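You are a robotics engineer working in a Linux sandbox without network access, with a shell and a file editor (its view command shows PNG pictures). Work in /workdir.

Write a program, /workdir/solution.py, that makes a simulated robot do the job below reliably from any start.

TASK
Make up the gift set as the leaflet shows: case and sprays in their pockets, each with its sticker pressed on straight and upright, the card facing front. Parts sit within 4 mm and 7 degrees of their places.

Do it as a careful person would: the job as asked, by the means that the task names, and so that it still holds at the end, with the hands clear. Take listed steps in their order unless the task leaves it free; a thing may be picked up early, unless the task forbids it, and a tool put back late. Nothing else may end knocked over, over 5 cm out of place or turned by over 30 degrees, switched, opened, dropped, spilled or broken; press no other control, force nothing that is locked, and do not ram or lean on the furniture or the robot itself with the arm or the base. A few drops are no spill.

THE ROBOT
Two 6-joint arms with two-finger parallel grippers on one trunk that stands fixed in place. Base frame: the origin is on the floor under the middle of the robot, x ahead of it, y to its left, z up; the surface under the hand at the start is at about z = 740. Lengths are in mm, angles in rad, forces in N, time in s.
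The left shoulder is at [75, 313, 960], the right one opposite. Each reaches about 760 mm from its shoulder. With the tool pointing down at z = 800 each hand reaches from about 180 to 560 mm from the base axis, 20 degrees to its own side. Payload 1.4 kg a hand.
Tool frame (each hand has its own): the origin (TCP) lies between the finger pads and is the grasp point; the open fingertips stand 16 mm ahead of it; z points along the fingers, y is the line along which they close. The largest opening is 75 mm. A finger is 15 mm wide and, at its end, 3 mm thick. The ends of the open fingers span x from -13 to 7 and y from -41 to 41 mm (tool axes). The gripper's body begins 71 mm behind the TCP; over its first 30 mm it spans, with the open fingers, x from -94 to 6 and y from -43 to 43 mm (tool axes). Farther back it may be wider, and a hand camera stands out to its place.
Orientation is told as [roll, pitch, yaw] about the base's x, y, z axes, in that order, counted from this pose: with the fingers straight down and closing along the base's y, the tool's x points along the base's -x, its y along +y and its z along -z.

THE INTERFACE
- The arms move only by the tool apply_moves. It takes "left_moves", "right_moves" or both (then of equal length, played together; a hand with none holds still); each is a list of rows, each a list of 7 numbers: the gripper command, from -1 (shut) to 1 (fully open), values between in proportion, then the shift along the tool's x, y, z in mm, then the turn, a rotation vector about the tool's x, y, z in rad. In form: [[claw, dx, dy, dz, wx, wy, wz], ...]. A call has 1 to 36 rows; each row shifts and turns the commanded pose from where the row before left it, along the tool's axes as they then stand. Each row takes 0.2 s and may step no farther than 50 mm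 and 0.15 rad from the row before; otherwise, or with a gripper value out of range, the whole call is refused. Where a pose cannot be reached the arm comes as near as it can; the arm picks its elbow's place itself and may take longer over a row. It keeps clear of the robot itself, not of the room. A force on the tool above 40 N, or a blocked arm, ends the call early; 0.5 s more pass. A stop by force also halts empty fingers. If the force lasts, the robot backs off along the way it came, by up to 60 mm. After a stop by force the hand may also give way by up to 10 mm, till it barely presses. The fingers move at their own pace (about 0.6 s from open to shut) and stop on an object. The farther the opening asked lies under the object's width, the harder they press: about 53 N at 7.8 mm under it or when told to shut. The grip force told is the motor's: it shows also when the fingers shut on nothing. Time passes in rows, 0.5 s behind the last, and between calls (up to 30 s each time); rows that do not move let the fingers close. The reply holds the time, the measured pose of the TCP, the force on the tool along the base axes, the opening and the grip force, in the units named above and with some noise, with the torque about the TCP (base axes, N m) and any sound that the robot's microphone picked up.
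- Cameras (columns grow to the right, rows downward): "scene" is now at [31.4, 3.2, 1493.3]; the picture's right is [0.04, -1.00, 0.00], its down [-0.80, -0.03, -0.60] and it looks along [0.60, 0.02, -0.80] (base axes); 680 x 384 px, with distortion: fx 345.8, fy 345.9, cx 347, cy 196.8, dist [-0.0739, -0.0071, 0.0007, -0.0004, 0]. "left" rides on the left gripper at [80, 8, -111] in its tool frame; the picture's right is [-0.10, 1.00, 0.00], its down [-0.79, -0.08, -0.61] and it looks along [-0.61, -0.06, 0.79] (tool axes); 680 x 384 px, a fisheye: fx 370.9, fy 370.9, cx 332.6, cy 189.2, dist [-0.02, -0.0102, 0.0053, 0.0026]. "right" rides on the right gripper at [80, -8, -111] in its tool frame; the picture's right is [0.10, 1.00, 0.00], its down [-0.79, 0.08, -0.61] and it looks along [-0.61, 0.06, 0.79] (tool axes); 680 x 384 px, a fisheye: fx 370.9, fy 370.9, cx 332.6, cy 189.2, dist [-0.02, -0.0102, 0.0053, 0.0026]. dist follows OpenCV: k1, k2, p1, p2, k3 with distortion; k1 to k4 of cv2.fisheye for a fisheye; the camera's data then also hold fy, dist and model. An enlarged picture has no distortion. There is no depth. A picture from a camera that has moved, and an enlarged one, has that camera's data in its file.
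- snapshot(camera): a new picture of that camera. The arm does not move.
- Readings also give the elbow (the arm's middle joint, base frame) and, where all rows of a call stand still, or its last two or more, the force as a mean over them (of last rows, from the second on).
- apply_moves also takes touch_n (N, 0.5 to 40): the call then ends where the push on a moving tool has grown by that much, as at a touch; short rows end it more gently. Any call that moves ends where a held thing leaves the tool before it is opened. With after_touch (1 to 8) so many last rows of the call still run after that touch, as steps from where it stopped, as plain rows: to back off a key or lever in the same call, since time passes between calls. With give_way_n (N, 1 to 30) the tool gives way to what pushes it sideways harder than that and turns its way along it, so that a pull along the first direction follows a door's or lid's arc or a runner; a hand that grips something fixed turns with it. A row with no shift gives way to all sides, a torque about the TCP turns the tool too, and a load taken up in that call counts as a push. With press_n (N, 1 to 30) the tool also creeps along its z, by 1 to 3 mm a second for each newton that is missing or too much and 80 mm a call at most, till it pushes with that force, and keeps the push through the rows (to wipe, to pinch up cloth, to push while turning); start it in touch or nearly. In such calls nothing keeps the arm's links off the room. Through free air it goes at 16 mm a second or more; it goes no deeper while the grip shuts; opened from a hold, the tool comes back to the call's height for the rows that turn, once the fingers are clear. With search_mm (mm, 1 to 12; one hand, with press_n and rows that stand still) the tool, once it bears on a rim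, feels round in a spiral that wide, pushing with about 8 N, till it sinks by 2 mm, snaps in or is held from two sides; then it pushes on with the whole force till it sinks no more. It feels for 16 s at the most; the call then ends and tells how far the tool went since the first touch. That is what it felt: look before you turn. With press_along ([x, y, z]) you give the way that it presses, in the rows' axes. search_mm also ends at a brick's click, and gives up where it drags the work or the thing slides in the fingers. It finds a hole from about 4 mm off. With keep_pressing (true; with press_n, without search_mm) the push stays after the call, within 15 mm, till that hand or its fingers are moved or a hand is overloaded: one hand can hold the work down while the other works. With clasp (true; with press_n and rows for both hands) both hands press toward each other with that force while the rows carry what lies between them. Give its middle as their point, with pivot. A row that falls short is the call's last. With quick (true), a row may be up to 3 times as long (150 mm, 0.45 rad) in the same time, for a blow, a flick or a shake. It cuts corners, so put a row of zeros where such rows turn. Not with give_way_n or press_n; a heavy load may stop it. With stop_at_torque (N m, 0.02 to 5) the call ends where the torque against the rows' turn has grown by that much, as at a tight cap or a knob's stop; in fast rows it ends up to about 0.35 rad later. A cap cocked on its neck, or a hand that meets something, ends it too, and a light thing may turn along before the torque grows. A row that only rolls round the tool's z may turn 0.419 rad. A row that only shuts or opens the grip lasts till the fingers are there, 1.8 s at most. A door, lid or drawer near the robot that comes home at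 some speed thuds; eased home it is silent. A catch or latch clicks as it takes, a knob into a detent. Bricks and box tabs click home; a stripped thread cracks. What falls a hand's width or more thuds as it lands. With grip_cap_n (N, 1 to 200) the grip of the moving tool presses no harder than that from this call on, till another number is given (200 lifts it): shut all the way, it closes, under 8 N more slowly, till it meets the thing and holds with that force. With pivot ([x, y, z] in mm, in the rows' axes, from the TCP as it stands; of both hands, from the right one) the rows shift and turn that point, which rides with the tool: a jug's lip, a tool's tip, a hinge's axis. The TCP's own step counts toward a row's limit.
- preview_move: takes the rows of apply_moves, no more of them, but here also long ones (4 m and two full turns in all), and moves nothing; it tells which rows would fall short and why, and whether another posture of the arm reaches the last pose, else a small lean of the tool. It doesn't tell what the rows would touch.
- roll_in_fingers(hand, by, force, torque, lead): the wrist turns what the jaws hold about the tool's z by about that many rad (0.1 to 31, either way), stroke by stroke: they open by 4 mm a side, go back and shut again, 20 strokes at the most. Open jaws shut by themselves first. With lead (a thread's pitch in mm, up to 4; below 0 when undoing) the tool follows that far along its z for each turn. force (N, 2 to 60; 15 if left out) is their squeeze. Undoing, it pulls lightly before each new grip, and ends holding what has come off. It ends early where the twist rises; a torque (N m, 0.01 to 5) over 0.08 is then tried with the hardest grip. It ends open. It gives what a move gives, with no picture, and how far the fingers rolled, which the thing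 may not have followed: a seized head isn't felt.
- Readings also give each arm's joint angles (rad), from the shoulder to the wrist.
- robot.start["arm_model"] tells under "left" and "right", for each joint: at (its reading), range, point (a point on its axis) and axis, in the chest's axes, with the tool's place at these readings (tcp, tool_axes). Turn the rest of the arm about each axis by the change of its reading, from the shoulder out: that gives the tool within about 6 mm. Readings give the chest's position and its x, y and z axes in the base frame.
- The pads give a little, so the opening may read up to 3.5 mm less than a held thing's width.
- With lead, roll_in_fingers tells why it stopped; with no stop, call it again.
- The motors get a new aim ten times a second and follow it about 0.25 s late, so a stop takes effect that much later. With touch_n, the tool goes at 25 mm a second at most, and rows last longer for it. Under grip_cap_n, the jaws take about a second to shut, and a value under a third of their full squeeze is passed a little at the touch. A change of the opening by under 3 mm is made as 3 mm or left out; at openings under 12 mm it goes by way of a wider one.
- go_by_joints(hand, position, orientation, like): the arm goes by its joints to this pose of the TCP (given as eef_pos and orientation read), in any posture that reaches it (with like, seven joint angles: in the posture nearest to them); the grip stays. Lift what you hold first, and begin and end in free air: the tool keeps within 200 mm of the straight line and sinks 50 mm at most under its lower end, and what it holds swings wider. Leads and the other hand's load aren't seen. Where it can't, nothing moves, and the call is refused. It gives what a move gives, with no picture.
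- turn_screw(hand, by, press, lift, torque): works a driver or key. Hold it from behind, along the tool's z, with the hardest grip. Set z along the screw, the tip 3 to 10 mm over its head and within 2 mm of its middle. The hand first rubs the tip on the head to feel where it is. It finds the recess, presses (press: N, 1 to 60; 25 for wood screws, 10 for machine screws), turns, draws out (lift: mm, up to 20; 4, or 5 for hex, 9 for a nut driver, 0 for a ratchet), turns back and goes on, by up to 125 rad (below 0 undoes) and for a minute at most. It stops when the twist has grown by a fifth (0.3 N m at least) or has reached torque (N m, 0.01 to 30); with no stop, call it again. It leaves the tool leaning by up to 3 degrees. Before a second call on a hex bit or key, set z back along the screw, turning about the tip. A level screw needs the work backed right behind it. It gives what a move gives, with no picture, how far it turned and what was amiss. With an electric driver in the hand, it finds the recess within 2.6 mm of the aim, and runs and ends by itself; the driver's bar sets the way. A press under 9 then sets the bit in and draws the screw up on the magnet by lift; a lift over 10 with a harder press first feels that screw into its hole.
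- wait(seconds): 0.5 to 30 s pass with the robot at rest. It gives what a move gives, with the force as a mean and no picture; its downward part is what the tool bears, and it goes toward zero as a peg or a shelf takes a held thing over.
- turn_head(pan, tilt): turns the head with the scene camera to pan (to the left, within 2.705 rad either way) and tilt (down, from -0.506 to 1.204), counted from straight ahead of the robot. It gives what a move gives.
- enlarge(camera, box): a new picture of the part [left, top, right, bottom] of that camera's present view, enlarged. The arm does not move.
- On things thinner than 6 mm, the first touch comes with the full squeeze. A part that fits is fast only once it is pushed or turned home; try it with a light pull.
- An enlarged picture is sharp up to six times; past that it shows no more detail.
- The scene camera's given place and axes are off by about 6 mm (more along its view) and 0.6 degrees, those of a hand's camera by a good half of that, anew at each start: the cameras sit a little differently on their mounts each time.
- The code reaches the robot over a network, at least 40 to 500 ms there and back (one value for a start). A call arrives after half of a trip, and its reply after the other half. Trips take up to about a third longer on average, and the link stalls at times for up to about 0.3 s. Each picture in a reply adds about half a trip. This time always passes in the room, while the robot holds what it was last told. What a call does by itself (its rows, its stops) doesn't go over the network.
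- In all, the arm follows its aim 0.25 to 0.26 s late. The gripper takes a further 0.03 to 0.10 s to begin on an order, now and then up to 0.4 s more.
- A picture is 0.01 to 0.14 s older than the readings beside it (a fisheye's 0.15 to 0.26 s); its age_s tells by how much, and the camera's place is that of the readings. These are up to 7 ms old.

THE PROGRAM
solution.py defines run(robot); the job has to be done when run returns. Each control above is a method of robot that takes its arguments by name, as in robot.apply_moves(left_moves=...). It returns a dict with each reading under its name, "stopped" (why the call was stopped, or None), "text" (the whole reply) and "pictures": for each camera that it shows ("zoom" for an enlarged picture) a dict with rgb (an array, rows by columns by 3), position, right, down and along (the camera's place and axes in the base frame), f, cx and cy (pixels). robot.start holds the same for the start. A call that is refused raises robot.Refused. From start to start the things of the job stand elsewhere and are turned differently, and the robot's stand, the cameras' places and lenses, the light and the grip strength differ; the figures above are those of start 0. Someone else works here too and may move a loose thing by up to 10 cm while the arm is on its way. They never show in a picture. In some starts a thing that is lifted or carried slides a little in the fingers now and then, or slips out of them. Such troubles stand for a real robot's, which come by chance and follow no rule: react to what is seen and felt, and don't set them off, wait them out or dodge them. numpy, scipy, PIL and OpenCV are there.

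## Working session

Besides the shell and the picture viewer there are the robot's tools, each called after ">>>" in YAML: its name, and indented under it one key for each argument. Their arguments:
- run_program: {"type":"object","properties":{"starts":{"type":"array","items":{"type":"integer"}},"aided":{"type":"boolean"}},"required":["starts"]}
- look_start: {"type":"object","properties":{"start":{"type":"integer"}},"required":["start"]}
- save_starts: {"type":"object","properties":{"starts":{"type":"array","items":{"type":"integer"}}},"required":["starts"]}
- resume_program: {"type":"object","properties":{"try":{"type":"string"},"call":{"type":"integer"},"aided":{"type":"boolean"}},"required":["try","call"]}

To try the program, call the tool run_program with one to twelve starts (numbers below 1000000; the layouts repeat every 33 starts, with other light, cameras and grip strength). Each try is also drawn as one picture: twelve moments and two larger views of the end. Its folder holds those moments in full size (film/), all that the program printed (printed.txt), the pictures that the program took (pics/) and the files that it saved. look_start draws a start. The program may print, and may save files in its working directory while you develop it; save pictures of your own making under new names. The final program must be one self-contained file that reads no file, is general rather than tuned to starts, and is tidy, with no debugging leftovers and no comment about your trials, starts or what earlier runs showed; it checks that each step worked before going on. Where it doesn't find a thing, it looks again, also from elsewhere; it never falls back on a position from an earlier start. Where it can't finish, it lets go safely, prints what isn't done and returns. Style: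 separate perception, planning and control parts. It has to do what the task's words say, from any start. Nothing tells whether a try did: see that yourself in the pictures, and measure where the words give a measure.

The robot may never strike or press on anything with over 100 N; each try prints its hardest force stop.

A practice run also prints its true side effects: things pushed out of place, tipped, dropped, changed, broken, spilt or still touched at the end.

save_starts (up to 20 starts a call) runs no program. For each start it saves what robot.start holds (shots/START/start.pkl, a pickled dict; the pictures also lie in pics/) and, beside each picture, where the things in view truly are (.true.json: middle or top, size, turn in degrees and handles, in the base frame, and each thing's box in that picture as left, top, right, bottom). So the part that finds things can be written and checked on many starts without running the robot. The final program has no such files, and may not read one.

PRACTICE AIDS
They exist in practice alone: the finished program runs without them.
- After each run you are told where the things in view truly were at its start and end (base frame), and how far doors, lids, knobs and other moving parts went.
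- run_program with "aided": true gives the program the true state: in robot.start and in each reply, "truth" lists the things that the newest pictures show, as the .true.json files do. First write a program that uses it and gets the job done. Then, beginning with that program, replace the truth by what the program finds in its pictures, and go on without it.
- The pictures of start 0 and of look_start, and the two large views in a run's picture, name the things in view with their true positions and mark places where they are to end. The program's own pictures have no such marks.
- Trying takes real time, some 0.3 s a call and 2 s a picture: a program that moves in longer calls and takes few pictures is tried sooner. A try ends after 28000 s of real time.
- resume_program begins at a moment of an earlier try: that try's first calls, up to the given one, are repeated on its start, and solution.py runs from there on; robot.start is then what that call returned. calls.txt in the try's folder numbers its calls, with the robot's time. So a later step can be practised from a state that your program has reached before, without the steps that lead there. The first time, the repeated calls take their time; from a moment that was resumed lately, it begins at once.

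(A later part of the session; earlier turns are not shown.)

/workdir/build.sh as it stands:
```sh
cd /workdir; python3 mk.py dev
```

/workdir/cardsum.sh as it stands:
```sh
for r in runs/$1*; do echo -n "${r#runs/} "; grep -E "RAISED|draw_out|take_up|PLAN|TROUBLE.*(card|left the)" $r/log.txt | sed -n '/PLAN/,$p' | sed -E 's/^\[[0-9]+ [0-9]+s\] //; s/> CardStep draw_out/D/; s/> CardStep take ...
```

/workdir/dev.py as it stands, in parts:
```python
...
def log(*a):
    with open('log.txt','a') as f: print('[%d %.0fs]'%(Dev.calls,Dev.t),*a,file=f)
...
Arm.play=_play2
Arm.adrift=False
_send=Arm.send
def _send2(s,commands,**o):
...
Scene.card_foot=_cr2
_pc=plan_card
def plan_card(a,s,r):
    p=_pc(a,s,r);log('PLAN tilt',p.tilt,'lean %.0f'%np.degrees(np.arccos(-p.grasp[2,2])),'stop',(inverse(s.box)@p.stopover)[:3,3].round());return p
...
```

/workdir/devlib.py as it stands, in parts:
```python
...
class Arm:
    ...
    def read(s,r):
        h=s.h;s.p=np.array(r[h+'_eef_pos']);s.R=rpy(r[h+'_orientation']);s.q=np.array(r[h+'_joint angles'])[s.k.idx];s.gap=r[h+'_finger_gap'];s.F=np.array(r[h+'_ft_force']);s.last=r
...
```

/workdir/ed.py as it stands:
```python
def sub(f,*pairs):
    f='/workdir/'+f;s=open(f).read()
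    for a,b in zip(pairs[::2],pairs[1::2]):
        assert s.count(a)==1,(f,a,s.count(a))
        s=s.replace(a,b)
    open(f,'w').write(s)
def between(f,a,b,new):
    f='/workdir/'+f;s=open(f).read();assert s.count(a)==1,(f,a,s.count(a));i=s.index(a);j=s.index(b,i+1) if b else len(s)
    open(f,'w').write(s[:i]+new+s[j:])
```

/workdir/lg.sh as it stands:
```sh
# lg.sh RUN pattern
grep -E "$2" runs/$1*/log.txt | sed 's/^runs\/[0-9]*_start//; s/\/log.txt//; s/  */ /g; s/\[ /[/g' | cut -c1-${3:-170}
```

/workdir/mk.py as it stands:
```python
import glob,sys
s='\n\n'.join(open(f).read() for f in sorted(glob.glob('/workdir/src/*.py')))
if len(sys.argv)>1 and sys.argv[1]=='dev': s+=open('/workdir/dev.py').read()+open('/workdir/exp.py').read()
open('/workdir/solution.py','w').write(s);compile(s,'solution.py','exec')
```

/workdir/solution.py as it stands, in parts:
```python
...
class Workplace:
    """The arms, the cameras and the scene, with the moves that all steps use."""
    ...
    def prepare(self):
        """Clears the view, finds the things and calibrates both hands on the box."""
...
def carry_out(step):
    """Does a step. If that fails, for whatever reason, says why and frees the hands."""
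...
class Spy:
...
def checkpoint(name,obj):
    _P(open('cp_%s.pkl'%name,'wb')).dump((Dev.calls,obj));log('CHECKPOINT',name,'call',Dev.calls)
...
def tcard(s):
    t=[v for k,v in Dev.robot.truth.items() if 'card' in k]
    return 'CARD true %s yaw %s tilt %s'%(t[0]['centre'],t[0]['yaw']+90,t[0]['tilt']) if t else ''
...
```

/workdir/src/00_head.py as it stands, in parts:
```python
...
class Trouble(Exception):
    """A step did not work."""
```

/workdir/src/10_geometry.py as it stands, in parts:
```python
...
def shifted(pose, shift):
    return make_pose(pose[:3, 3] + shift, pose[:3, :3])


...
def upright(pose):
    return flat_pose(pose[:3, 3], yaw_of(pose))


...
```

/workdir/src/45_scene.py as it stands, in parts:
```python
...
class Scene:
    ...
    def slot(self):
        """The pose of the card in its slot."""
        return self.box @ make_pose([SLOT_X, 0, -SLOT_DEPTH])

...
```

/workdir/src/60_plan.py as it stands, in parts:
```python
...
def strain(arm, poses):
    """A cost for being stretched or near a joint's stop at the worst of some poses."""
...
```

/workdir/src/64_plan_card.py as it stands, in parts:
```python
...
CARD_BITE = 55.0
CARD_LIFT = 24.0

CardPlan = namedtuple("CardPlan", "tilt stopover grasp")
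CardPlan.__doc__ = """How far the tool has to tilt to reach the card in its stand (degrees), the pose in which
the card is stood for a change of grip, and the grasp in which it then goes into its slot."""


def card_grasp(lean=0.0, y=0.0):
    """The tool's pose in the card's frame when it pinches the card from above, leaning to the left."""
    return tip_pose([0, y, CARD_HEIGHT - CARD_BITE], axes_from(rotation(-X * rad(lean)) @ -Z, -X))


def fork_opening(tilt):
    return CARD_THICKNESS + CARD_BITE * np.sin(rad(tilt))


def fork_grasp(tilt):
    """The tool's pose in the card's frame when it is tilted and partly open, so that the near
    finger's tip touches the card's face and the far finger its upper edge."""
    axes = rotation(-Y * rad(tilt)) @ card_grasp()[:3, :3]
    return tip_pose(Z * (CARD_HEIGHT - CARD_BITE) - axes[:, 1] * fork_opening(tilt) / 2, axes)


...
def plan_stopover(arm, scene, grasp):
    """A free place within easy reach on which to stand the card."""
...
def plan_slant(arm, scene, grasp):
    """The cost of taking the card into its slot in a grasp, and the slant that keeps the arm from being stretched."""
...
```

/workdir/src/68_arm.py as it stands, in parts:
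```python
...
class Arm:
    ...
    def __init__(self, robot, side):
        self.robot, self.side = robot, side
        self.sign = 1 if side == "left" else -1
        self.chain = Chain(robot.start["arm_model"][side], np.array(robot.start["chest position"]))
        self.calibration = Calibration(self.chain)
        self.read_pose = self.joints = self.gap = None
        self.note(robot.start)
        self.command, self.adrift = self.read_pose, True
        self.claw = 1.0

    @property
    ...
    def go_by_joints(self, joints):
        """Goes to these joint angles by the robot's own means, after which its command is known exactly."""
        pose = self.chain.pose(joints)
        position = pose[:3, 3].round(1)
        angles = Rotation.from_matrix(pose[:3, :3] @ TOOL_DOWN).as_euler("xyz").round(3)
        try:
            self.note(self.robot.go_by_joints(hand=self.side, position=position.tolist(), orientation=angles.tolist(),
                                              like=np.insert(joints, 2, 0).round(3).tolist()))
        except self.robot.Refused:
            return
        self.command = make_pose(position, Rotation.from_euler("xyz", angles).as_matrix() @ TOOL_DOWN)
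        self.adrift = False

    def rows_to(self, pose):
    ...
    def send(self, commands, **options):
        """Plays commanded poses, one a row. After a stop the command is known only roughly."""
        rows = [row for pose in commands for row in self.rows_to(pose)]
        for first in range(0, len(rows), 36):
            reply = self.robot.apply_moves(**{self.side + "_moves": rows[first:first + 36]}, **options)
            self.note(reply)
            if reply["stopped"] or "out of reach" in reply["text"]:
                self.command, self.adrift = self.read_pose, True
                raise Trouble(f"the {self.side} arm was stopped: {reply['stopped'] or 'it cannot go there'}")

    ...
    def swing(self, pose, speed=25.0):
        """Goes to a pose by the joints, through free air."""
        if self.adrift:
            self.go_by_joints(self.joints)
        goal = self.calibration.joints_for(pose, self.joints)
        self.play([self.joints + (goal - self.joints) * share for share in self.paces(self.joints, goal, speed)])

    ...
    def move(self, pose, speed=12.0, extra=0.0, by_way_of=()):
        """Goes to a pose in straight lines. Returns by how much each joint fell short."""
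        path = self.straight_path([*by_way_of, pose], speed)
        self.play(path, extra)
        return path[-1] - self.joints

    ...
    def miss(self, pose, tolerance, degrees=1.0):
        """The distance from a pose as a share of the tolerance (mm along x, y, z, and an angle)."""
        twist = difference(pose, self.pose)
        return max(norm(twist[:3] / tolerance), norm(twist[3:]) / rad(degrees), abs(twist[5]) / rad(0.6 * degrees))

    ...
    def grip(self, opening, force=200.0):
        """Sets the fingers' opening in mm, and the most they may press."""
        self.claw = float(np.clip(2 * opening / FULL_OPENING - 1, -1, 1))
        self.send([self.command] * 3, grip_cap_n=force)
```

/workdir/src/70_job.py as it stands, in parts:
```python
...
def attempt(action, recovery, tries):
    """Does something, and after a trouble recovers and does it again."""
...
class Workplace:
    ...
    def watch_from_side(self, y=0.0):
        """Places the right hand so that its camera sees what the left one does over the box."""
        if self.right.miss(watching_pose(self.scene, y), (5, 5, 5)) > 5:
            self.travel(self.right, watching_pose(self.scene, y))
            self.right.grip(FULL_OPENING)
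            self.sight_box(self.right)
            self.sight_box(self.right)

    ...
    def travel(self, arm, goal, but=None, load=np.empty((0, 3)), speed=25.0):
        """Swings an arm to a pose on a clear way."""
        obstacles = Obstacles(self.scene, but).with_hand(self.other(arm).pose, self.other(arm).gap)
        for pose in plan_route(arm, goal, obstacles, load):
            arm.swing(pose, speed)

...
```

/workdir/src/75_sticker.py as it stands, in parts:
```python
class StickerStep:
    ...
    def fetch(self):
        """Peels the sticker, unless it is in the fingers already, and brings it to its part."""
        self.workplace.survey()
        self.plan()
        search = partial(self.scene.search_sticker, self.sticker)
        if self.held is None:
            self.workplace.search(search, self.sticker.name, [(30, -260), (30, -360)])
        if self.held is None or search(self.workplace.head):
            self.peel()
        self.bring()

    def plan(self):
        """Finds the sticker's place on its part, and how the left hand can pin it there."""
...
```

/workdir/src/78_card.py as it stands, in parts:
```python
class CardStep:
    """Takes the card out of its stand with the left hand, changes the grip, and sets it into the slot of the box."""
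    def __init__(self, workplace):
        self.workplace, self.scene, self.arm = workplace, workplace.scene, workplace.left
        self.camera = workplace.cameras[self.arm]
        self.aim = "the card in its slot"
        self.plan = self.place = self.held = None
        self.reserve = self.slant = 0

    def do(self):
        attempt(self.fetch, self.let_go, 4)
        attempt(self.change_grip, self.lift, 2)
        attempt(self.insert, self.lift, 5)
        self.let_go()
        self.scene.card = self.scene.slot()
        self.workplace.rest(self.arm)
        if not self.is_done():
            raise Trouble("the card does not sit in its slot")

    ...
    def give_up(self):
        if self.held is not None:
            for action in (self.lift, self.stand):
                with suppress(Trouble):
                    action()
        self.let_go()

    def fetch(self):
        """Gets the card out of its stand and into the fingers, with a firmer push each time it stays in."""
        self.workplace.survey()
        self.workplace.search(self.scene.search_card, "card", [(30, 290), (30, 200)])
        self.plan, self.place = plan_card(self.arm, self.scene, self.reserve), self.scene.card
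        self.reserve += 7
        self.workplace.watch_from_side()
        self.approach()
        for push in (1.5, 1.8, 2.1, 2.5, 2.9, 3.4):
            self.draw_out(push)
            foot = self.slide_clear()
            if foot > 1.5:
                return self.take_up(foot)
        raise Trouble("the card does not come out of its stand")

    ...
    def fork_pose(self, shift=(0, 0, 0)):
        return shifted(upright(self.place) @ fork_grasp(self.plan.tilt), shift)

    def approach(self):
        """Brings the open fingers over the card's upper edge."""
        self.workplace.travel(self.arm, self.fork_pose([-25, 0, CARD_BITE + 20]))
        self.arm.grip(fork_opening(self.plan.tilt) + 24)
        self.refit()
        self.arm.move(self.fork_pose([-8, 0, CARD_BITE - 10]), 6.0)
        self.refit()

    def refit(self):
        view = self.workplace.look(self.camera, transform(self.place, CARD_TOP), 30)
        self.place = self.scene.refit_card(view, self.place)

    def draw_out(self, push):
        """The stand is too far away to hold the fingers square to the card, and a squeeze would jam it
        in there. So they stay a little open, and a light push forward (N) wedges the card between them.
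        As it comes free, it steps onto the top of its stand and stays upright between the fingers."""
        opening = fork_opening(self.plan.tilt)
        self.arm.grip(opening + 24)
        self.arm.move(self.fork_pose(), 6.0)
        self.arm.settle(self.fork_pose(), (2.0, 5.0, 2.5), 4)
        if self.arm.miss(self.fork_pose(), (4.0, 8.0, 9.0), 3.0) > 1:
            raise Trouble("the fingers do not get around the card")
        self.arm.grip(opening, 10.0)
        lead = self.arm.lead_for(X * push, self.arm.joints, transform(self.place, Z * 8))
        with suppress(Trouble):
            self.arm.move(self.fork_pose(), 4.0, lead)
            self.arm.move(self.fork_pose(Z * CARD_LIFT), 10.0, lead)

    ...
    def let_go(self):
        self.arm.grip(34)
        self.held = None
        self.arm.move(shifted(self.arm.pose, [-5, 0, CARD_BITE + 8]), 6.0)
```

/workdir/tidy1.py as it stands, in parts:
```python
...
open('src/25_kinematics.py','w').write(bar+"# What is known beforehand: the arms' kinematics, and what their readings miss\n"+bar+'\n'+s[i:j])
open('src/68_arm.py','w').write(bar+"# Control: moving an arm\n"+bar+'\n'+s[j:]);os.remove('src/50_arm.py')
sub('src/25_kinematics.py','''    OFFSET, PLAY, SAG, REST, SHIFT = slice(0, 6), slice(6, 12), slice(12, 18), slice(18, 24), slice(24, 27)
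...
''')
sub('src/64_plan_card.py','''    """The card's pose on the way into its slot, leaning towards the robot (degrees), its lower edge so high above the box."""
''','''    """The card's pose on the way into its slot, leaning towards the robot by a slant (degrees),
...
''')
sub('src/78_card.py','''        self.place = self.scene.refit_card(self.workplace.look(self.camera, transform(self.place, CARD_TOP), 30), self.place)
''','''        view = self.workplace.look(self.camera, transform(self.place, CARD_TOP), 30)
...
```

```bash
cd /workdir; python - <<'E'
from ed import *
sub('src/68_arm.py','''        self.command, self.adrift = self.read_pose, True
        self.claw = 1.0
''','''        self.command, self.claw = self.read_pose, 1.0
''','''        self.adrift = False
''','','''        """Plays commanded poses, one a row. After a stop the command is known only roughly."""
''','''        """Plays commanded poses, one a row. After a stop the command is set anew, to where the arm is."""
''','''                self.command, self.adrift = self.read_pose, True
                raise''','''                self.command = self.read_pose
                self.go_by_joints(self.joints)
                raise''','''        if self.adrift:
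            self.go_by_joints(self.joints)
''','')
sub('src/64_plan_card.py','''CardPlan = namedtuple("CardPlan", "tilt stopover grasp")
CardPlan.__doc__ = """How far the tool has to tilt to reach the card in its stand (degrees), the pose in which
the card is stood for a change of grip, and the grasp in which it then goes into its slot."""
''','''Regrip = namedtuple("Regrip", "stopover grasp")
Regrip.__doc__ = """The pose in which the card is stood for a change of grip, and the grasp it then gets."""
''')
between('src/64_plan_card.py','def plan_card',None,'''def plan_regrip(arm, scene):
    """The most upright grasp in which the card reaches its slot, and where to change to it."""
    cost, lean = min((lean / 30 + plan_slant(arm, scene, shifted(card_grasp(lean, 45), X * 4))[0], lean)
                     for lean in range(37, 56, 3))
    if not np.isfinite(cost):
        raise Trouble("the card's slot is out of reach")
    return Regrip(plan_stopover(arm, scene, card_grasp(lean, 45)), card_grasp(lean, 45))


def plan_tilt(arm, card, reserve):
    """The least tilt of the tool (degrees) that reaches the standing card with some mm in reserve."""
    raised = shifted(upright(card), [reserve, 0, CARD_LIFT + 6])
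    cost, tilt = min((tilt / 8 + strain(arm, [raised @ fork_grasp(tilt)]), tilt) for tilt in range(14, 32))
    if not np.isfinite(cost):
        raise Trouble("the card is out of reach")
    return tilt
''')
s=open('src/78_card.py').read()
s=s.replace('self.plan.tilt','self.tilt').replace('self.plan.','self.regrip.');open('src/78_card.py','w').write(s)
sub('src/78_card.py','''        self.plan = self.place = self.held = None
        self.reserve = self.slant = 0
''','''        self.regrip = self.place = self.held = None
        self.reserve = self.tilt = self.slant = 0
''','attempt(self.fetch, self.let_go, 4)','attempt(self.fetch, self.withdraw, 4)','''        if self.held is not None:
            for action in (self.lift, self.stand):
                with suppress(Trouble):
                    action()
        self.let_go()
''','''        if self.held is None:
            self.withdraw()
            return
        for action in (self.lift, self.stand, self.let_go):
            with suppress(Trouble):
                action()
''','''        self.plan, self.place = plan_card(self.arm, self.scene, self.reserve), self.scene.card
        self.reserve += 7
        self.workplace.watch_from_side()
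''','''        self.regrip = plan_regrip(self.arm, self.scene)
        self.workplace.watch_from_side()
''','''        """Brings the open fingers over the card's upper edge."""
        self.workplace.travel(self.arm, self.fork_pose([-25, 0, CARD_BITE + 20]))
        self.arm.grip(fork_opening(self.tilt) + 24)
        self.refit()
        self.arm.move(self.fork_pose([-8, 0, CARD_BITE - 10]), 6.0)
        self.refit()
''','''        """Brings the open fingers over the card's upper edge."""
        self.place = self.scene.card
        self.tilt = plan_tilt(self.arm, self.place, self.reserve)
        self.workplace.travel(self.arm, self.fork_pose(ABOVE_CARD))
        self.refit()
        self.tilt = plan_tilt(self.arm, self.place, self.reserve)
        self.arm.grip(fork_opening(self.tilt) + 24)
        self.arm.move(self.fork_pose(AT_CARD_TOP), 6.0)
        self.refit()

    def withdraw(self):
        """Takes the fingers off the card the way they came, and keeps more reach in reserve for the next time."""
        self.held = None
        self.reserve += 7
        if self.place is not None and self.arm.miss(self.fork_pose(), (60, 60, 60), 30) < 1:
            self.arm.grip(fork_opening(self.tilt) + 24)
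            self.arm.move(self.fork_pose(ABOVE_CARD), 6.0, by_way_of=[self.fork_pose(AT_CARD_TOP)])
''')
sub('src/64_plan_card.py','''CARD_LIFT = 24.0
''','''CARD_LIFT = 24.0
# The way in to the standing card, as shifts from the grasp.
ABOVE_CARD, AT_CARD_TOP = (-25.0, 0.0, CARD_BITE + 20), (-8.0, 0.0, CARD_BITE - 10)
''')
s=open('dev.py').read();i=s.index('_pc=plan_card');j=s.index('_dab=')
s=s[:i]+'''_pc=plan_tilt
def plan_tilt(a,c,r):
    p=_pc(a,c,r);log('PLAN tilt',p);return p
'''+s[j:];s=s.replace("Arm.adrift=False\n","");open('dev.py','w').write(s)
E
sed -n 1,75p src/78_card.py
```

```text
class CardStep:
    """Takes the card out of its stand with the left hand, changes the grip, and sets it into the slot of the box."""

    def __init__(self, workplace):
        self.workplace, self.scene, self.arm = workplace, workplace.scene, workplace.left
        self.camera = workplace.cameras[self.arm]
        self.aim = "the card in its slot"
        self.regrip = self.place = self.held = None
        self.reserve = self.tilt = self.slant = 0

    def do(self):
        attempt(self.fetch, self.withdraw, 4)
        attempt(self.change_grip, self.lift, 2)
        attempt(self.insert, self.lift, 5)
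        self.let_go()
        self.scene.card = self.scene.slot()
        self.workplace.rest(self.arm)
        if not self.is_done():
            raise Trouble("the card does not sit in its slot")

    def is_done(self):
        corners = transform(self.scene.slot(), CARD_PIECES[0].corners)
        return self.scene.card_is_in_slot(self.workplace.head.look(corners, 20))

    def give_up(self):
        if self.held is None:
            self.withdraw()
            return
        for action in (self.lift, self.stand, self.let_go):
            with suppress(Trouble):
                action()

    def fetch(self):
        """Gets the card out of its stand and into the fingers, with a firmer push each time it stays in."""
        self.workplace.survey()
        self.workplace.search(self.scene.search_card, "card", [(30, 290), (30, 200)])
        self.regrip = plan_regrip(self.arm, self.scene)
        self.workplace.watch_from_side()
        self.approach()
        for push in (1.5, 1.8, 2.1, 2.5, 2.9, 3.4):
            self.draw_out(push)
            foot = self.slide_clear()
            if foot > 1.5:
                return self.take_up(foot)
        raise Trouble("the card does not come out of its stand")

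    def stand_view(self):
        return self.workplace.look(self.workplace.head, transform(self.scene.card, CARD_PIECES[0].corners), 25)

    def fork_pose(self, shift=(0, 0, 0)):
        return shifted(upright(self.place) @ fork_grasp(self.tilt), shift)

    def approach(self):
        """Brings the open fingers over the card's upper edge."""
        self.place = self.scene.card
        self.tilt = plan_tilt(self.arm, self.place, self.reserve)
        self.workplace.travel(self.arm, self.fork_pose(ABOVE_CARD))
        self.refit()
        self.tilt = plan_tilt(self.arm, self.place, self.reserve)
        self.arm.grip(fork_opening(self.tilt) + 24)
        self.arm.move(self.fork_pose(AT_CARD_TOP), 6.0)
        self.refit()

    def withdraw(self):
        """Takes the fingers off the card the way they came, and keeps more reach in reserve for the next time."""
        self.held = None
        self.reserve += 7
        if self.place is not None and self.arm.miss(self.fork_pose(), (60, 60, 60), 30) < 1:
            self.arm.grip(fork_opening(self.tilt) + 24)
            self.arm.move(self.fork_pose(ABOVE_CARD), 6.0, by_way_of=[self.fork_pose(AT_CARD_TOP)])

    def refit(self):
        view = self.workplace.look(self.camera, transform(self.place, CARD_TOP), 30)
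        self.place = self.scene.refit_card(view, self.place)
```

```bash
cd /workdir; python - <<'E'
from ed import *
sub('src/78_card.py','''        self.refit()
        self.tilt = plan_tilt(self.arm, self.place, self.reserve)
        self.arm.grip(fork_opening(self.tilt) + 24)
''','''        self.open_wide()
        self.refit()
        self.tilt = plan_tilt(self.arm, self.place, self.reserve)
''','''        if self.place is not None and self.arm.miss(self.fork_pose(), (60, 60, 60), 30) < 1:
            self.arm.grip(fork_opening(self.tilt) + 24)
''','''        self.open_wide()
        if self.place is not None and self.arm.miss(self.fork_pose(), (60, 60, 60), 30) < 1:
''','''    def approach(self):
''','''    def open_wide(self):
        self.arm.grip(fork_opening(self.tilt) + 24)

    def approach(self):
''','''        opening = fork_opening(self.tilt)
        self.arm.grip(opening + 24)
''','''        self.open_wide()
''','self.arm.grip(opening, 10.0)','self.arm.grip(fork_opening(self.tilt), 10.0)')
E
python mk.py; python lint.py solution.py
sed -i 's/sed -n .\/PLAN\/,$p./sed -n "\/PLAN\/,\\$p"/' cardsum.sh
cat > exp.py <<'E'
_do=CardStep.draw_out
def _do2(s,push):
    s.k=getattr(s,'k',0)+1
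    if s.k==1:
        _do(s,0.8);raise Trouble('test of the way back for the card')
    _do(s,push+0.7)
CardStep.draw_out=_do2
def run(robot):
    robot=Spy(robot);W=Workplace(robot);W.prepare();S=CardStep(W);checkpoint('card',W)
    carry_out(S);log('END',tcard(S))
E
sh build.sh
```

```text
attrs stored never read {'__doc__'}
top unused {'run'}
undefined? pick_cost {'openings', 'arm', 'obstacles'}
undefined? cost {'scene', 'arm', 'grasp'}
undefined? seam {'self', 'view'}
long lines []
trailing ws []
3+ blanks []
no 2 blanks []
2231 lines
```

>>> run_program:
  starts: [81,15,48,114,72,101]
  aided: true

```text
start 81: the program ran to its end; ended at 194 s after 131 calls; force stops 0; side effects: none; picture: runs/075_start81/film.png
truly, at the start (base frame, mm): yellow mask case middle [490.0, 192.0, 759.0], turned -88.0 degrees; pink pocket spray middle [499.0, 347.0, 765.0], turned -95.0 degrees; blue pocket spray middle [496.0, 269.0, 765.0], turned -86.0 degrees; navy sticker middle [556.0, -260.0, 814.0], turned -90.0 degrees; green sticker middle [543.0, -320.0, 814.0], turned -90.0 degrees; orange sticker middle [543.0, -200.0, 814.0], turned -90.0 degrees; yellow greeting card middle [628.0, 290.0, 811.0], turned -90.0 degrees; pen pot middle [-15.0, 630.0, 799.0], turned 180.0 degrees; sticker peel block middle [572.0, -260.0, 781.0], turned -90.0 degrees
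truly, at the end (base frame, mm): yellow mask case middle [490.0, 192.0, 759.0], turned -88.0 degrees; pink pocket spray middle [500.0, 347.0, 765.0], turned -95.0 degrees; blue pocket spray middle [496.0, 269.0, 765.0], turned -86.0 degrees; navy sticker middle [556.0, -260.0, 814.0], turned -90.0 degrees; green sticker middle [543.0, -320.0, 814.0], turned -90.0 degrees; orange sticker middle [543.0, -200.0, 814.0], turned -90.0 degrees; yellow greeting card middle [560.0, 4.0, 814.0], turned -90.0 degrees; sticker peel block middle [572.0, -260.0, 781.0], turned -90.0 degrees; gift box middle [501.0, 4.0, 760.0], turned -90.0 degrees; gift set board middle [545.0, 5.0, 753.0], turned -90.0 degrees; pen pot middle [-15.0, 630.0, 799.0], turned 180.0 degrees; gift set leaflet middle [821.0, 3.0, 873.0], turned -93.0 degrees

start 15: the program ran to its end; ended at 213 s after 146 calls; force stops 0; side effects: none; picture: runs/075_start15/film.png
truly, at the start (base frame, mm): yellow mask case middle [490.0, 192.0, 759.0], turned -88.0 degrees; pink pocket spray middle [499.0, 347.0, 765.0], turned -95.0 degrees; blue pocket spray middle [496.0, 269.0, 765.0], turned -86.0 degrees; navy sticker middle [556.0, -260.0, 814.0], turned -90.0 degrees; green sticker middle [543.0, -320.0, 814.0], turned -90.0 degrees; orange sticker middle [543.0, -200.0, 814.0], turned -90.0 degrees; yellow greeting card middle [628.0, 290.0, 811.0], turned -90.0 degrees; pen pot middle [-15.0, 630.0, 799.0], turned 180.0 degrees; sticker peel block middle [572.0, -260.0, 781.0], turned -90.0 degrees; marker pen middle [-70.0, 760.0, 759.0], turned -172.0 degrees
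truly, at the end (base frame, mm): yellow mask case middle [490.0, 192.0, 759.0], turned -88.0 degrees; pink pocket spray middle [500.0, 347.0, 765.0], turned -95.0 degrees; blue pocket spray middle [496.0, 269.0, 765.0], turned -86.0 degrees; navy sticker middle [556.0, -260.0, 814.0], turned -90.0 degrees; green sticker middle [543.0, -320.0, 814.0], turned -90.0 degrees; orange sticker middle [543.0, -200.0, 814.0], turned -90.0 degrees; yellow greeting card middle [559.0, 6.0, 814.0], turned -90.0 degrees; sticker peel block middle [572.0, -260.0, 781.0], turned -90.0 degrees; gift box middle [500.0, 4.0, 760.0], turned -90.0 degrees; gift set board middle [545.0, 5.0, 753.0], turned -90.0 degrees; pen pot middle [-15.0, 630.0, 799.0], turned 180.0 degrees; gift set leaflet middle [821.0, 3.0, 873.0], turned -93.0 degrees

start 48: the program ran to its end; ended at 218 s after 138 calls; force stops 0; side effects: none; picture: runs/075_start48/film.png
truly, at the start (base frame, mm): yellow mask case middle [490.0, 192.0, 759.0], turned -88.0 degrees; pink pocket spray middle [499.0, 347.0, 765.0], turned -95.0 degrees; blue pocket spray middle [496.0, 269.0, 765.0], turned -86.0 degrees; navy sticker middle [556.0, -260.0, 814.0], turned -90.0 degrees; green sticker middle [543.0, -320.0, 814.0], turned -90.0 degrees; orange sticker middle [543.0, -200.0, 814.0], turned -90.0 degrees; yellow greeting card middle [628.0, 290.0, 811.0], turned -90.0 degrees; pen pot middle [-15.0, 630.0, 799.0], turned 180.0 degrees; sticker peel block middle [572.0, -260.0, 781.0], turned -90.0 degrees
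truly, at the end (base frame, mm): yellow mask case middle [490.0, 192.0, 759.0], turned -88.0 degrees; pink pocket spray middle [500.0, 347.0, 765.0], turned -95.0 degrees; blue pocket spray middle [496.0, 269.0, 765.0], turned -86.0 degrees; navy sticker middle [556.0, -260.0, 814.0], turned -90.0 degrees; green sticker middle [543.0, -320.0, 814.0], turned -90.0 degrees; orange sticker middle [543.0, -200.0, 814.0], turned -90.0 degrees; yellow greeting card middle [558.0, 5.0, 814.0], turned -90.0 degrees; sticker peel block middle [572.0, -260.0, 781.0], turned -90.0 degrees; gift box middle [500.0, 5.0, 760.0], turned -90.0 degrees; gift set board middle [545.0, 5.0, 753.0], turned -90.0 degrees; pen pot middle [-15.0, 630.0, 799.0], turned 180.0 degrees; gift set leaflet middle [821.0, 3.0, 873.0], turned -93.0 degrees

start 114: the program ran to its end; ended at 220 s after 115 calls; force stops 0; side effects: none; picture: runs/075_start114/film.png
truly, at the start (base frame, mm): yellow mask case middle [490.0, 192.0, 759.0], turned -88.0 degrees; pink pocket spray middle [499.0, 347.0, 765.0], turned -95.0 degrees; blue pocket spray middle [496.0, 269.0, 765.0], turned -86.0 degrees; navy sticker middle [556.0, -260.0, 814.0], turned -90.0 degrees; green sticker middle [543.0, -320.0, 814.0], turned -90.0 degrees; orange sticker middle [543.0, -200.0, 814.0], turned -90.0 degrees; yellow greeting card middle [628.0, 290.0, 811.0], turned -90.0 degrees; pen pot middle [-15.0, 630.0, 799.0], turned 180.0 degrees; sticker peel block middle [572.0, -260.0, 781.0], turned -90.0 degrees; marker pen middle [-70.0, 760.0, 759.0], turned -172.0 degrees
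truly, at the end (base frame, mm): yellow mask case middle [490.0, 192.0, 759.0], turned -88.0 degrees; pink pocket spray middle [500.0, 347.0, 765.0], turned -95.0 degrees; blue pocket spray middle [496.0, 269.0, 765.0], turned -86.0 degrees; navy sticker middle [556.0, -260.0, 814.0], turned -90.0 degrees; green sticker middle [543.0, -320.0, 814.0], turned -90.0 degrees; orange sticker middle [543.0, -200.0, 814.0], turned -90.0 degrees; yellow greeting card middle [559.0, 4.0, 814.0], turned -90.0 degrees; sticker peel block middle [572.0, -260.0, 781.0], turned -90.0 degrees; gift box middle [500.0, 5.0, 760.0], turned -90.0 degrees; gift set board middle [545.0, 5.0, 753.0], turned -90.0 degrees; pen pot middle [-15.0, 630.0, 799.0], turned 180.0 degrees; gift set leaflet middle [821.0, 3.0, 873.0], turned -93.0 degrees

start 72: the program ran to its end; ended at 196 s after 135 calls; force stops 0; side effects: none; picture: runs/075_start72/film.png
truly, at the start (base frame, mm): yellow mask case middle [490.0, 142.0, 759.0], turned -88.0 degrees; pink pocket spray middle [499.0, 297.0, 765.0], turned -95.0 degrees; blue pocket spray middle [496.0, 219.0, 765.0], turned -86.0 degrees; navy sticker middle [556.0, -310.0, 814.0], turned -90.0 degrees; green sticker middle [543.0, -370.0, 814.0], turned -90.0 degrees; orange sticker middle [543.0, -250.0, 814.0], turned -90.0 degrees; yellow greeting card middle [628.0, 240.0, 811.0], turned -90.0 degrees; gift box middle [500.0, -45.0, 760.0], turned -90.0 degrees; gift set board middle [545.0, -45.0, 753.0], turned -90.0 degrees; sticker peel block middle [572.0, -310.0, 781.0], turned -90.0 degrees
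truly, at the end (base frame, mm): yellow mask case middle [490.0, 142.0, 759.0], turned -88.0 degrees; pink pocket spray middle [499.0, 297.0, 765.0], turned -95.0 degrees; blue pocket spray middle [496.0, 219.0, 765.0], turned -86.0 degrees; navy sticker middle [556.0, -310.0, 814.0], turned -90.0 degrees; green sticker middle [543.0, -370.0, 814.0], turned -90.0 degrees; orange sticker middle [543.0, -250.0, 814.0], turned -90.0 degrees; yellow greeting card middle [558.0, -45.0, 814.0], turned -90.0 degrees; sticker peel block middle [572.0, -310.0, 781.0], turned -90.0 degrees; gift box middle [499.0, -45.0, 760.0], turned -90.0 degrees; gift set board middle [545.0, -45.0, 753.0], turned -90.0 degrees; gift set leaflet middle [827.0, -71.0, 873.0], turned -88.0 degrees

start 101: the program ran to its end; ended at 214 s after 123 calls; force stops 0; side effects: none; picture: runs/075_start101/film.png
truly, at the start (base frame, mm): yellow mask case middle [490.0, 242.0, 759.0], turned -88.0 degrees; pink pocket spray middle [517.0, 426.0, 765.0], turned -17.0 degrees; blue pocket spray middle [496.0, 319.0, 765.0], turned -86.0 degrees; navy sticker middle [556.0, -210.0, 814.0], turned -90.0 degrees; green sticker middle [543.0, -270.0, 814.0], turned -90.0 degrees; orange sticker middle [543.0, -150.0, 814.0], turned -90.0 degrees; yellow greeting card middle [627.0, 340.0, 811.0], turned -90.0 degrees; pen pot middle [-15.0, 680.0, 799.0], turned 180.0 degrees; sticker peel block middle [572.0, -210.0, 781.0], turned -90.0 degrees
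truly, at the end (base frame, mm): yellow mask case middle [490.0, 242.0, 759.0], turned -88.0 degrees; pink pocket spray middle [517.0, 426.0, 765.0], turned -17.0 degrees; blue pocket spray middle [496.0, 319.0, 765.0], turned -86.0 degrees; navy sticker middle [556.0, -210.0, 814.0], turned -90.0 degrees; green sticker middle [543.0, -270.0, 814.0], turned -90.0 degrees; orange sticker middle [543.0, -150.0, 814.0], turned -90.0 degrees; yellow greeting card middle [561.0, 56.0, 814.0], turned -90.0 degrees; sticker peel block middle [572.0, -210.0, 781.0], turned -90.0 degrees; gift box middle [500.0, 55.0, 760.0], turned -90.0 degrees; gift set board middle [545.0, 55.0, 753.0], turned -90.0 degrees; gift set leaflet middle [813.0, -4.0, 873.0], turned -91.0 degrees; pen pot middle [-15.0, 680.0, 799.0], turned 180.0 degrees
```

```bash
cd /workdir; ls; cat build.sh; cat exp_full.py; sh cardsum.sh 075; sh lg.sh 075 TROUBLE 140
```

```text
__pycache__
build.sh
cal.pkl
calposes.py
cardsum.sh
clog.sh
data.py
dev.py
devlib.py
ed.py
exp.py
exp_card.py
exp_full.py
exp_tour.py
explib.py
fit0.py
fr.py
gen_cal.py
home0.py
kin.py
lg.sh
lint.py
mk.py
mont.py
off.py
oldA_64.py
oldA_78.py
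old_64_plan_card.py
old_78_card.py
pics
plot.py
refit.py
runs
sends.py
shots
showf.py
showz.py
slog.sh
solution.py
src
src_069
start0
t1.py
t10.py
t11.py
t12.py
t13.py
t14.py
t15.py
t16.py
t17.py
t2.py
t20.py
t21.py
t22.py
t23.py
t24.py
t25.py
t26.py
t27.py
t28.py
t29.py
t3.py
t30.py
t31.py
t32.py
t33.py
t34.py
t35.py
t36.py
t4.py
t5.py
t6.py
t7.py
t8.py
t9.py
tidy1.py
viz.py
cd /workdir; python3 mk.py dev
def final_truth():
    T=Dev.robot.truth
    if not T: return
    B=shifted(tpose('gift box')[0],[0,0,12]);out=[]
    for p,k in zip(PARTS,('mask case','blue pocket','pink pocket')):
        P,tilt=tpose(k);P=inverse(B)@P;out.append('%s %s y%.0f t%s'%(k[:4],(P[:3,3]-[POCKET_X,p.pocket,p.size[2]/2-p.depth]).round(0),np.degrees(yaw_of(P)),tilt))
        s=[s for s in STICKERS if s.part is p][0];S,tilt=tpose(s.name);S=inverse(B)@S
        out.append('%s %s y%.0f t%s'%(s.name[:3],(S[:3,3]-[POCKET_X+s.middle,p.pocket,p.size[2]-p.depth]).round(0),np.degrees(yaw_of(S)),tilt))
    C,tilt=tpose('card');C=inverse(B)@C;out.append('card %s y%.0f t%s'%((C[:3,3]-[SLOT_X,0,42]).round(0),np.degrees(yaw_of(C)),tilt))
    log('FINAL',' | '.join(out).replace('.',''))
_co=carry_out
def carry_out(step):
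    checkpoint(step.aim.split()[1]+('_st' if 'sticker' in step.aim else ''),step.workplace);_co(step)
_run=run
def run(robot):
    _run(Spy(robot));final_truth()
075_start101 t23 t23 D TROUBLE test of the way back for the card t25 t25 D 0.0(635,814,5) D 7.25(643,827,6) T 0.0(604,819,31) 
075_start114 t26 t26 D TROUBLE test of the way back for the card t28 t28 D 5.75(641,827,5) T 0.0(603,818,33) 
075_start15 t26 t26 D TROUBLE test of the way back for the card t28 t27 D 7.5(639,827,2) T 10.0(630,794,41) does not go into its slot does not go into its slot 
075_start48 t25 t26 D TROUBLE test of the way back for the card t27 t27 D 0.0(634,811,4) D 3.0(642,824,11) -1.0(639,818,9) D 3.75(643,826,10) 3.75(646,826,12) 3.75(647,826,13) 3.75(648,825,15) T 0.0(602,818,30) 
075_start72 t25 t25 D TROUBLE test of the way back for the card t26 t27 D 0.0(635,811,5) D 4.75(645,826,11) 4.75(648,826,13) 4.75(649,825,14) 4.75(651,825,16) T 0.0(603,819,31) 
075_start81 t25 t26 D TROUBLE test of the way back for the card t27 t28 D 0.0(635,813,5) D -0.75(642,822,12) D 6.0(642,827,7) T 0.0(604,819,31) 
101:[58 88s] TROUBLE test of the way back for the card
114:[57 97s] TROUBLE test of the way back for the card
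15:[56 76s] TROUBLE test of the way back for the card
15:[109 168s] TROUBLE the card does not go into its slot
15:[126 185s] TROUBLE the card does not go into its slot
48:[56 80s] TROUBLE test of the way back for the card
72:[59 75s] TROUBLE test of the way back for the card
81:[57 73s] TROUBLE test of the way back for the card
```

```bash
cd /workdir; ls runs | tail -12; tail -70 runs/075_start15/log.txt | cut -c1-220; cat runs/075_start15/printed.txt | tail
```

```text
072_start81
072_start85
073_start81
074_start15
074_start80
074_start81
075_start101
075_start114
075_start15
075_start48
075_start72
075_start81
[46 56s] > CardStep approach
[46 56s] PLAN tilt 26
[49 63s]  fit 21 fit_standing_card v [30] sup 0.90 seen 0.51 d [ 2.4  3.8 -3. ] [0.4 0.  0.3]deg -> [631.  296.9 746.8] rpy[ 0.2 -2.3 -0.1]
[49 63s] PLAN tilt 26
[51 66s]  fit 22 fit_standing_card v [31] sup 0.92 seen 0.47 d [-1.7 -1.7 -4.3] [-0.1  1.7 -0.1]deg -> [629.3 295.2 742.5] rpy[ 0.1 -0.6 -0.2]
[51 66s] > CardStep draw_out
[56 76s] TROUBLE test of the way back for the card
[61 90s]  fit 23 align_head v [32] sup 0.99 seen 1.00 d [ 0.1  0.  -0.1] [ 0. -0. -0.]deg -> [499.5   8.6 771.9] rpy[ 0.  -0.  -0.1]
[63 90s]  fit 24 fit_standing_card v [34] sup 0.93 seen 0.57 d [-5.2  2.3 -0.1] [-0.1  2.9 -0.2]deg -> [628.8 294.3 749.9] rpy[-0.1  2.9 -0.2]
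[66 98s]  fit 25 fit_landmark v [35] sup 0.87 seen 0.91 d [-0.2 -0.1 -0.6] [-0.1  0.   0. ]deg -> [499.2   8.5 771.4] rpy[-0.1  0.  -0.1]
[67 98s]  fit 26 fit_landmark v [36] sup 0.87 seen 0.91 d [0.2 0.  0.1] [-0. -0. -0.]deg -> [499.6   8.6 772.1] rpy[-0.  -0.  -0.1]
[67 98s] > CardStep approach
[67 98s] PLAN tilt 28
[70 105s]  fit 27 fit_standing_card v [37] sup 0.92 seen 0.53 d [ 0.3  3.4 -2.7] [0.2 0.4 0.1]deg -> [629.1 297.7 747.1] rpy[ 0.1  3.3 -0.1]
[70 105s] PLAN tilt 27
[72 108s]  fit 28 fit_standing_card v [38] sup 0.92 seen 0.54 d [ 1.7 -1.6 -0. ] [-0.  -0.1 -0.1]deg -> [630.9 296.1 747.1] rpy[ 0.1  3.3 -0.2]
[72 108s] > CardStep draw_out
[78 117s] RAISED 7.5 CARD true [639.0, 292.0, 827.0] yaw 5.0 tilt 2
[78 117s] > CardStep take_up
[80 121s] RAISED 10.0 CARD true [630.0, 299.0, 794.0] yaw 2.0 tilt 41
[80 121s]  fit 29 fit_standing_card v [40] sup 0.00 seen 0.16 d [0. 0. 0.] [0. 0. 0.]deg -> [628.8 294.3 749.9] rpy[-0.1  2.9 -0.2]
[83 128s] > CardStep look_at_load
[84 128s]  fit 30 look_at_load v [41] sup 0.85 seen 0.69 d [ -0.1  -1.  -12.8] [ 0.4 -1.   0.3]deg -> [594.1 296.6 783.7] rpy[  0.7 -24.   -0.2]
[84 128s]    look_at_load CARD true [583.0, 296.0, 825.0] yaw 0.0 tilt 23 bel [569.9 292.3 839.5] [  0.7 -24.   -0.2] slant 0 el 1.37 tip in card [ 6.4  1.8 78.7]
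[84 128s] > CardStep change_grip
[93 149s] > CardStep look_at_load
[94 149s]  fit 31 look_at_load v [42] sup 0.95 seen 0.84 d [ 4.2  2.4 -2.5] [ 0.3 -1.2  0.4]deg -> [353.2 282.7 776.7] rpy[ 0.9 -1.4  0. ]
[94 149s]    look_at_load CARD true [352.0, 277.0, 840.0] yaw 0.0 tilt 1 bel [352.4 278.2 837.6] [ 0.9 -1.4  0. ] slant 0 el 1.74 tip in card [-0.5 43.9 68.6]
[94 149s] > CardStep insert
[96 149s]  fit 32 fit_landmark v [43] sup 0.87 seen 0.91 d [ 0.3 -0.4  0.2] [-0.   0.1 -0.1]deg -> [499.6   8.2 772.2] rpy[-0.   0.1 -0.2]
[98 158s] > CardStep look_at_load
[100 158s]  fit 33 look_at_load v [44, 45] sup 0.93 seen 0.68 d [-4.6  3.8  1.7] [ 0.1  0.3 -0.4]deg -> [555.1  11.6 803. ] rpy[ 0.2 -3.9 -0.5]
[100 158s]    look_at_load CARD true [552.0, 8.0, 864.0] yaw 0.0 tilt 3 bel [551.6   7.9 863.9] [ 0.2 -3.9 -0.5] slant 4 el 0.83 tip in card [ 3.3 40.2 66.6]
[101 161s] > CardStep look_at_load
[103 161s]  fit 34 look_at_load v [46, 47] sup 0.94 seen 0.71 d [0.  0.1 0.2] [0.1 0.  0. ]deg -> [561.4   7.1 785. ] rpy[-0.  -4.2  0. ]
[103 161s]    look_at_load CARD true [558.0, 3.0, 846.0] yaw 0.0 tilt 4 bel [557.6   3.5 845.9] [-0.  -4.2  0. ] slant 4 el 0.83 tip in card [ 3.2 40.2 66.3]
[104 163s] > CardStep look_at_load
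[106 163s]  fit 35 look_at_load v [48, 49] sup 0.90 seen 0.71 d [ 0.4  1.1 -0.3] [-0.1 -0.2  0.1]deg -> [564.9   9.4 779.1] rpy[-0.2 -4.8 -0.1]
[106 163s]    look_at_load CARD true [561.0, 6.0, 840.0] yaw 0.0 tilt 4 bel [560.4   6.  839.9] [-0.2 -4.8 -0.1] slant 4 el 0.81 tip in card [ 3.1 39.  66.7]
[109 168s] TROUBLE the card does not go into its slot
[109 168s] > CardStep lift
[110 171s] > CardStep insert
[111 171s]  fit 36 fit_landmark v [50] sup 0.88 seen 0.91 d [ 0.5 -0.7  0. ] [ 0.   0.  -0.3]deg -> [499.9   7.9 772. ] rpy[ 0.   0.  -0.4]
[112 173s] > CardStep look_at_load
[114 173s]  fit 37 look_at_load v [51, 52] sup 0.96 seen 0.69 d [-0.5  0.5 -0.4] [0.2 0.3 0.1]deg -> [561.2   8.3 801.5] rpy[ 0.3 -4.   0.1]
[114 173s]    look_at_load CARD true [559.0, 5.0, 862.0] yaw 0.0 tilt 3 bel [557.6   4.4 862.3] [ 0.3 -4.   0.1] slant 4 el 0.79 tip in card [ 3.3 38.8 66.9]
[115 175s] > CardStep look_at_load
[117 175s]  fit 38 look_at_load v [53, 54] sup 0.94 seen 0.70 d [ 0.4 -0.2  0.6] [-0.3 -0.2 -0.1]deg -> [562.1   9.1 787.1] rpy[-0.  -4.2 -0.1]
[117 175s]    look_at_load CARD true [559.0, 5.0, 848.0] yaw 0.0 tilt 4 bel [558.2   5.6 847.9] [-0.  -4.2 -0.1] slant 4 el 0.81 tip in card [ 3.1 38.7 66.5]
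[118 177s] > CardStep look_at_load
[120 177s]  fit 39 look_at_load v [55, 56] sup 0.75 seen 0.72 d [-0.   0.8 -0.8] [0.3 0.3 0.1]deg -> [561.5  10.  775.1] rpy[ 0.3 -3.5  0.3]
[120 177s]  fit 40 look_at_load v [55, 56] sup 0.75 seen 0.72 d [-0.   0.8 -0.9] [0.3 0.3 0.1]deg -> [561.5  10.  775.1] rpy[ 0.3 -3.5  0.3]
[120 177s]    look_at_load CARD true [559.0, 6.0, 836.0] yaw 1.0 tilt 3 bel [558.4   6.1 836. ] [ 0.3 -3.5  0.3] slant 4 el 0.82 tip in card [ 2.9 38.2 67.1]
[126 185s] TROUBLE the card does not go into its slot
[126 185s] > CardStep lift
[127 188s] > CardStep insert
[128 188s]  fit 41 fit_landmark v [57] sup 0.87 seen 0.90 d [-0.6 -0.5 -0. ] [0. 0. 0.]deg -> [498.8   8.1 772. ] rpy[ 0.   0.  -0.1]
[129 190s] > CardStep look_at_load
[131 190s]  fit 42 look_at_load v [58, 59] sup 0.96 seen 0.69 d [-0.4 -1.7  0.2] [-0.1 -0.  -0.1]deg -> [560.2   6.9 799.8] rpy[ 0.2 -3.9 -0.1]
[131 190s]    look_at_load CARD true [557.0, 3.0, 861.0] yaw 0.0 tilt 3 bel [556.6   3.  860.7] [ 0.2 -3.9 -0.1] slant 4 el 0.80 tip in card [ 3.2 39.8 67. ]
[132 192s] > CardStep look_at_load
[134 192s]  fit 43 look_at_load v [60, 61] sup 0.95 seen 0.70 d [0.9 0.9 0.1] [-0.1 -0.3  0. ]deg -> [560.8  11.2 784.5] rpy[ 0.3 -4.   0. ]
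[134 192s]    look_at_load CARD true [558.0, 7.0, 845.0] yaw 0.0 tilt 3 bel [557.2   7.3 845.4] [ 0.3 -4.   0. ] slant 4 el 0.82 tip in card [ 2.7 38.8 67. ]
[135 194s] > CardStep look_at_load
[137 194s]  fit 44 look_at_load v [62, 63] sup 0.85 seen 0.71 d [-0.9 -0.9  0.5] [ 0.   0.1 -0.1]deg -> [561.2   6.2 778.1] rpy[ 0.2 -3.9 -0. ]
[137 194s]  fit 45 look_at_load v [62, 63] sup 0.84 seen 0.71 d [-0.9 -0.9  0.5] [ 0.   0.1 -0.1]deg -> [561.2   6.2 778.1] rpy[ 0.2 -3.9 -0. ]
[137 194s]    look_at_load CARD true [558.0, 2.0, 839.0] yaw 0.0 tilt 3 bel [557.6   2.4 839. ] [ 0.2 -3.9 -0. ] slant 4 el 0.82 tip in card [ 3.4 39.8 66.5]
[142 202s] > CardStep let_go
[146 213s]  fit 46 card_is_in_slot v [64] sup 0.93 seen 0.65 d [ 0.3  0.6 -0.8] [-0.  -4.6  0.1]deg -> [562.7   9.1 752.2] rpy[-0.  -4.6  0. ]
[146 213s] END CARD true [559.0, 6.0, 814.0] yaw 0.0 tilt 5
```

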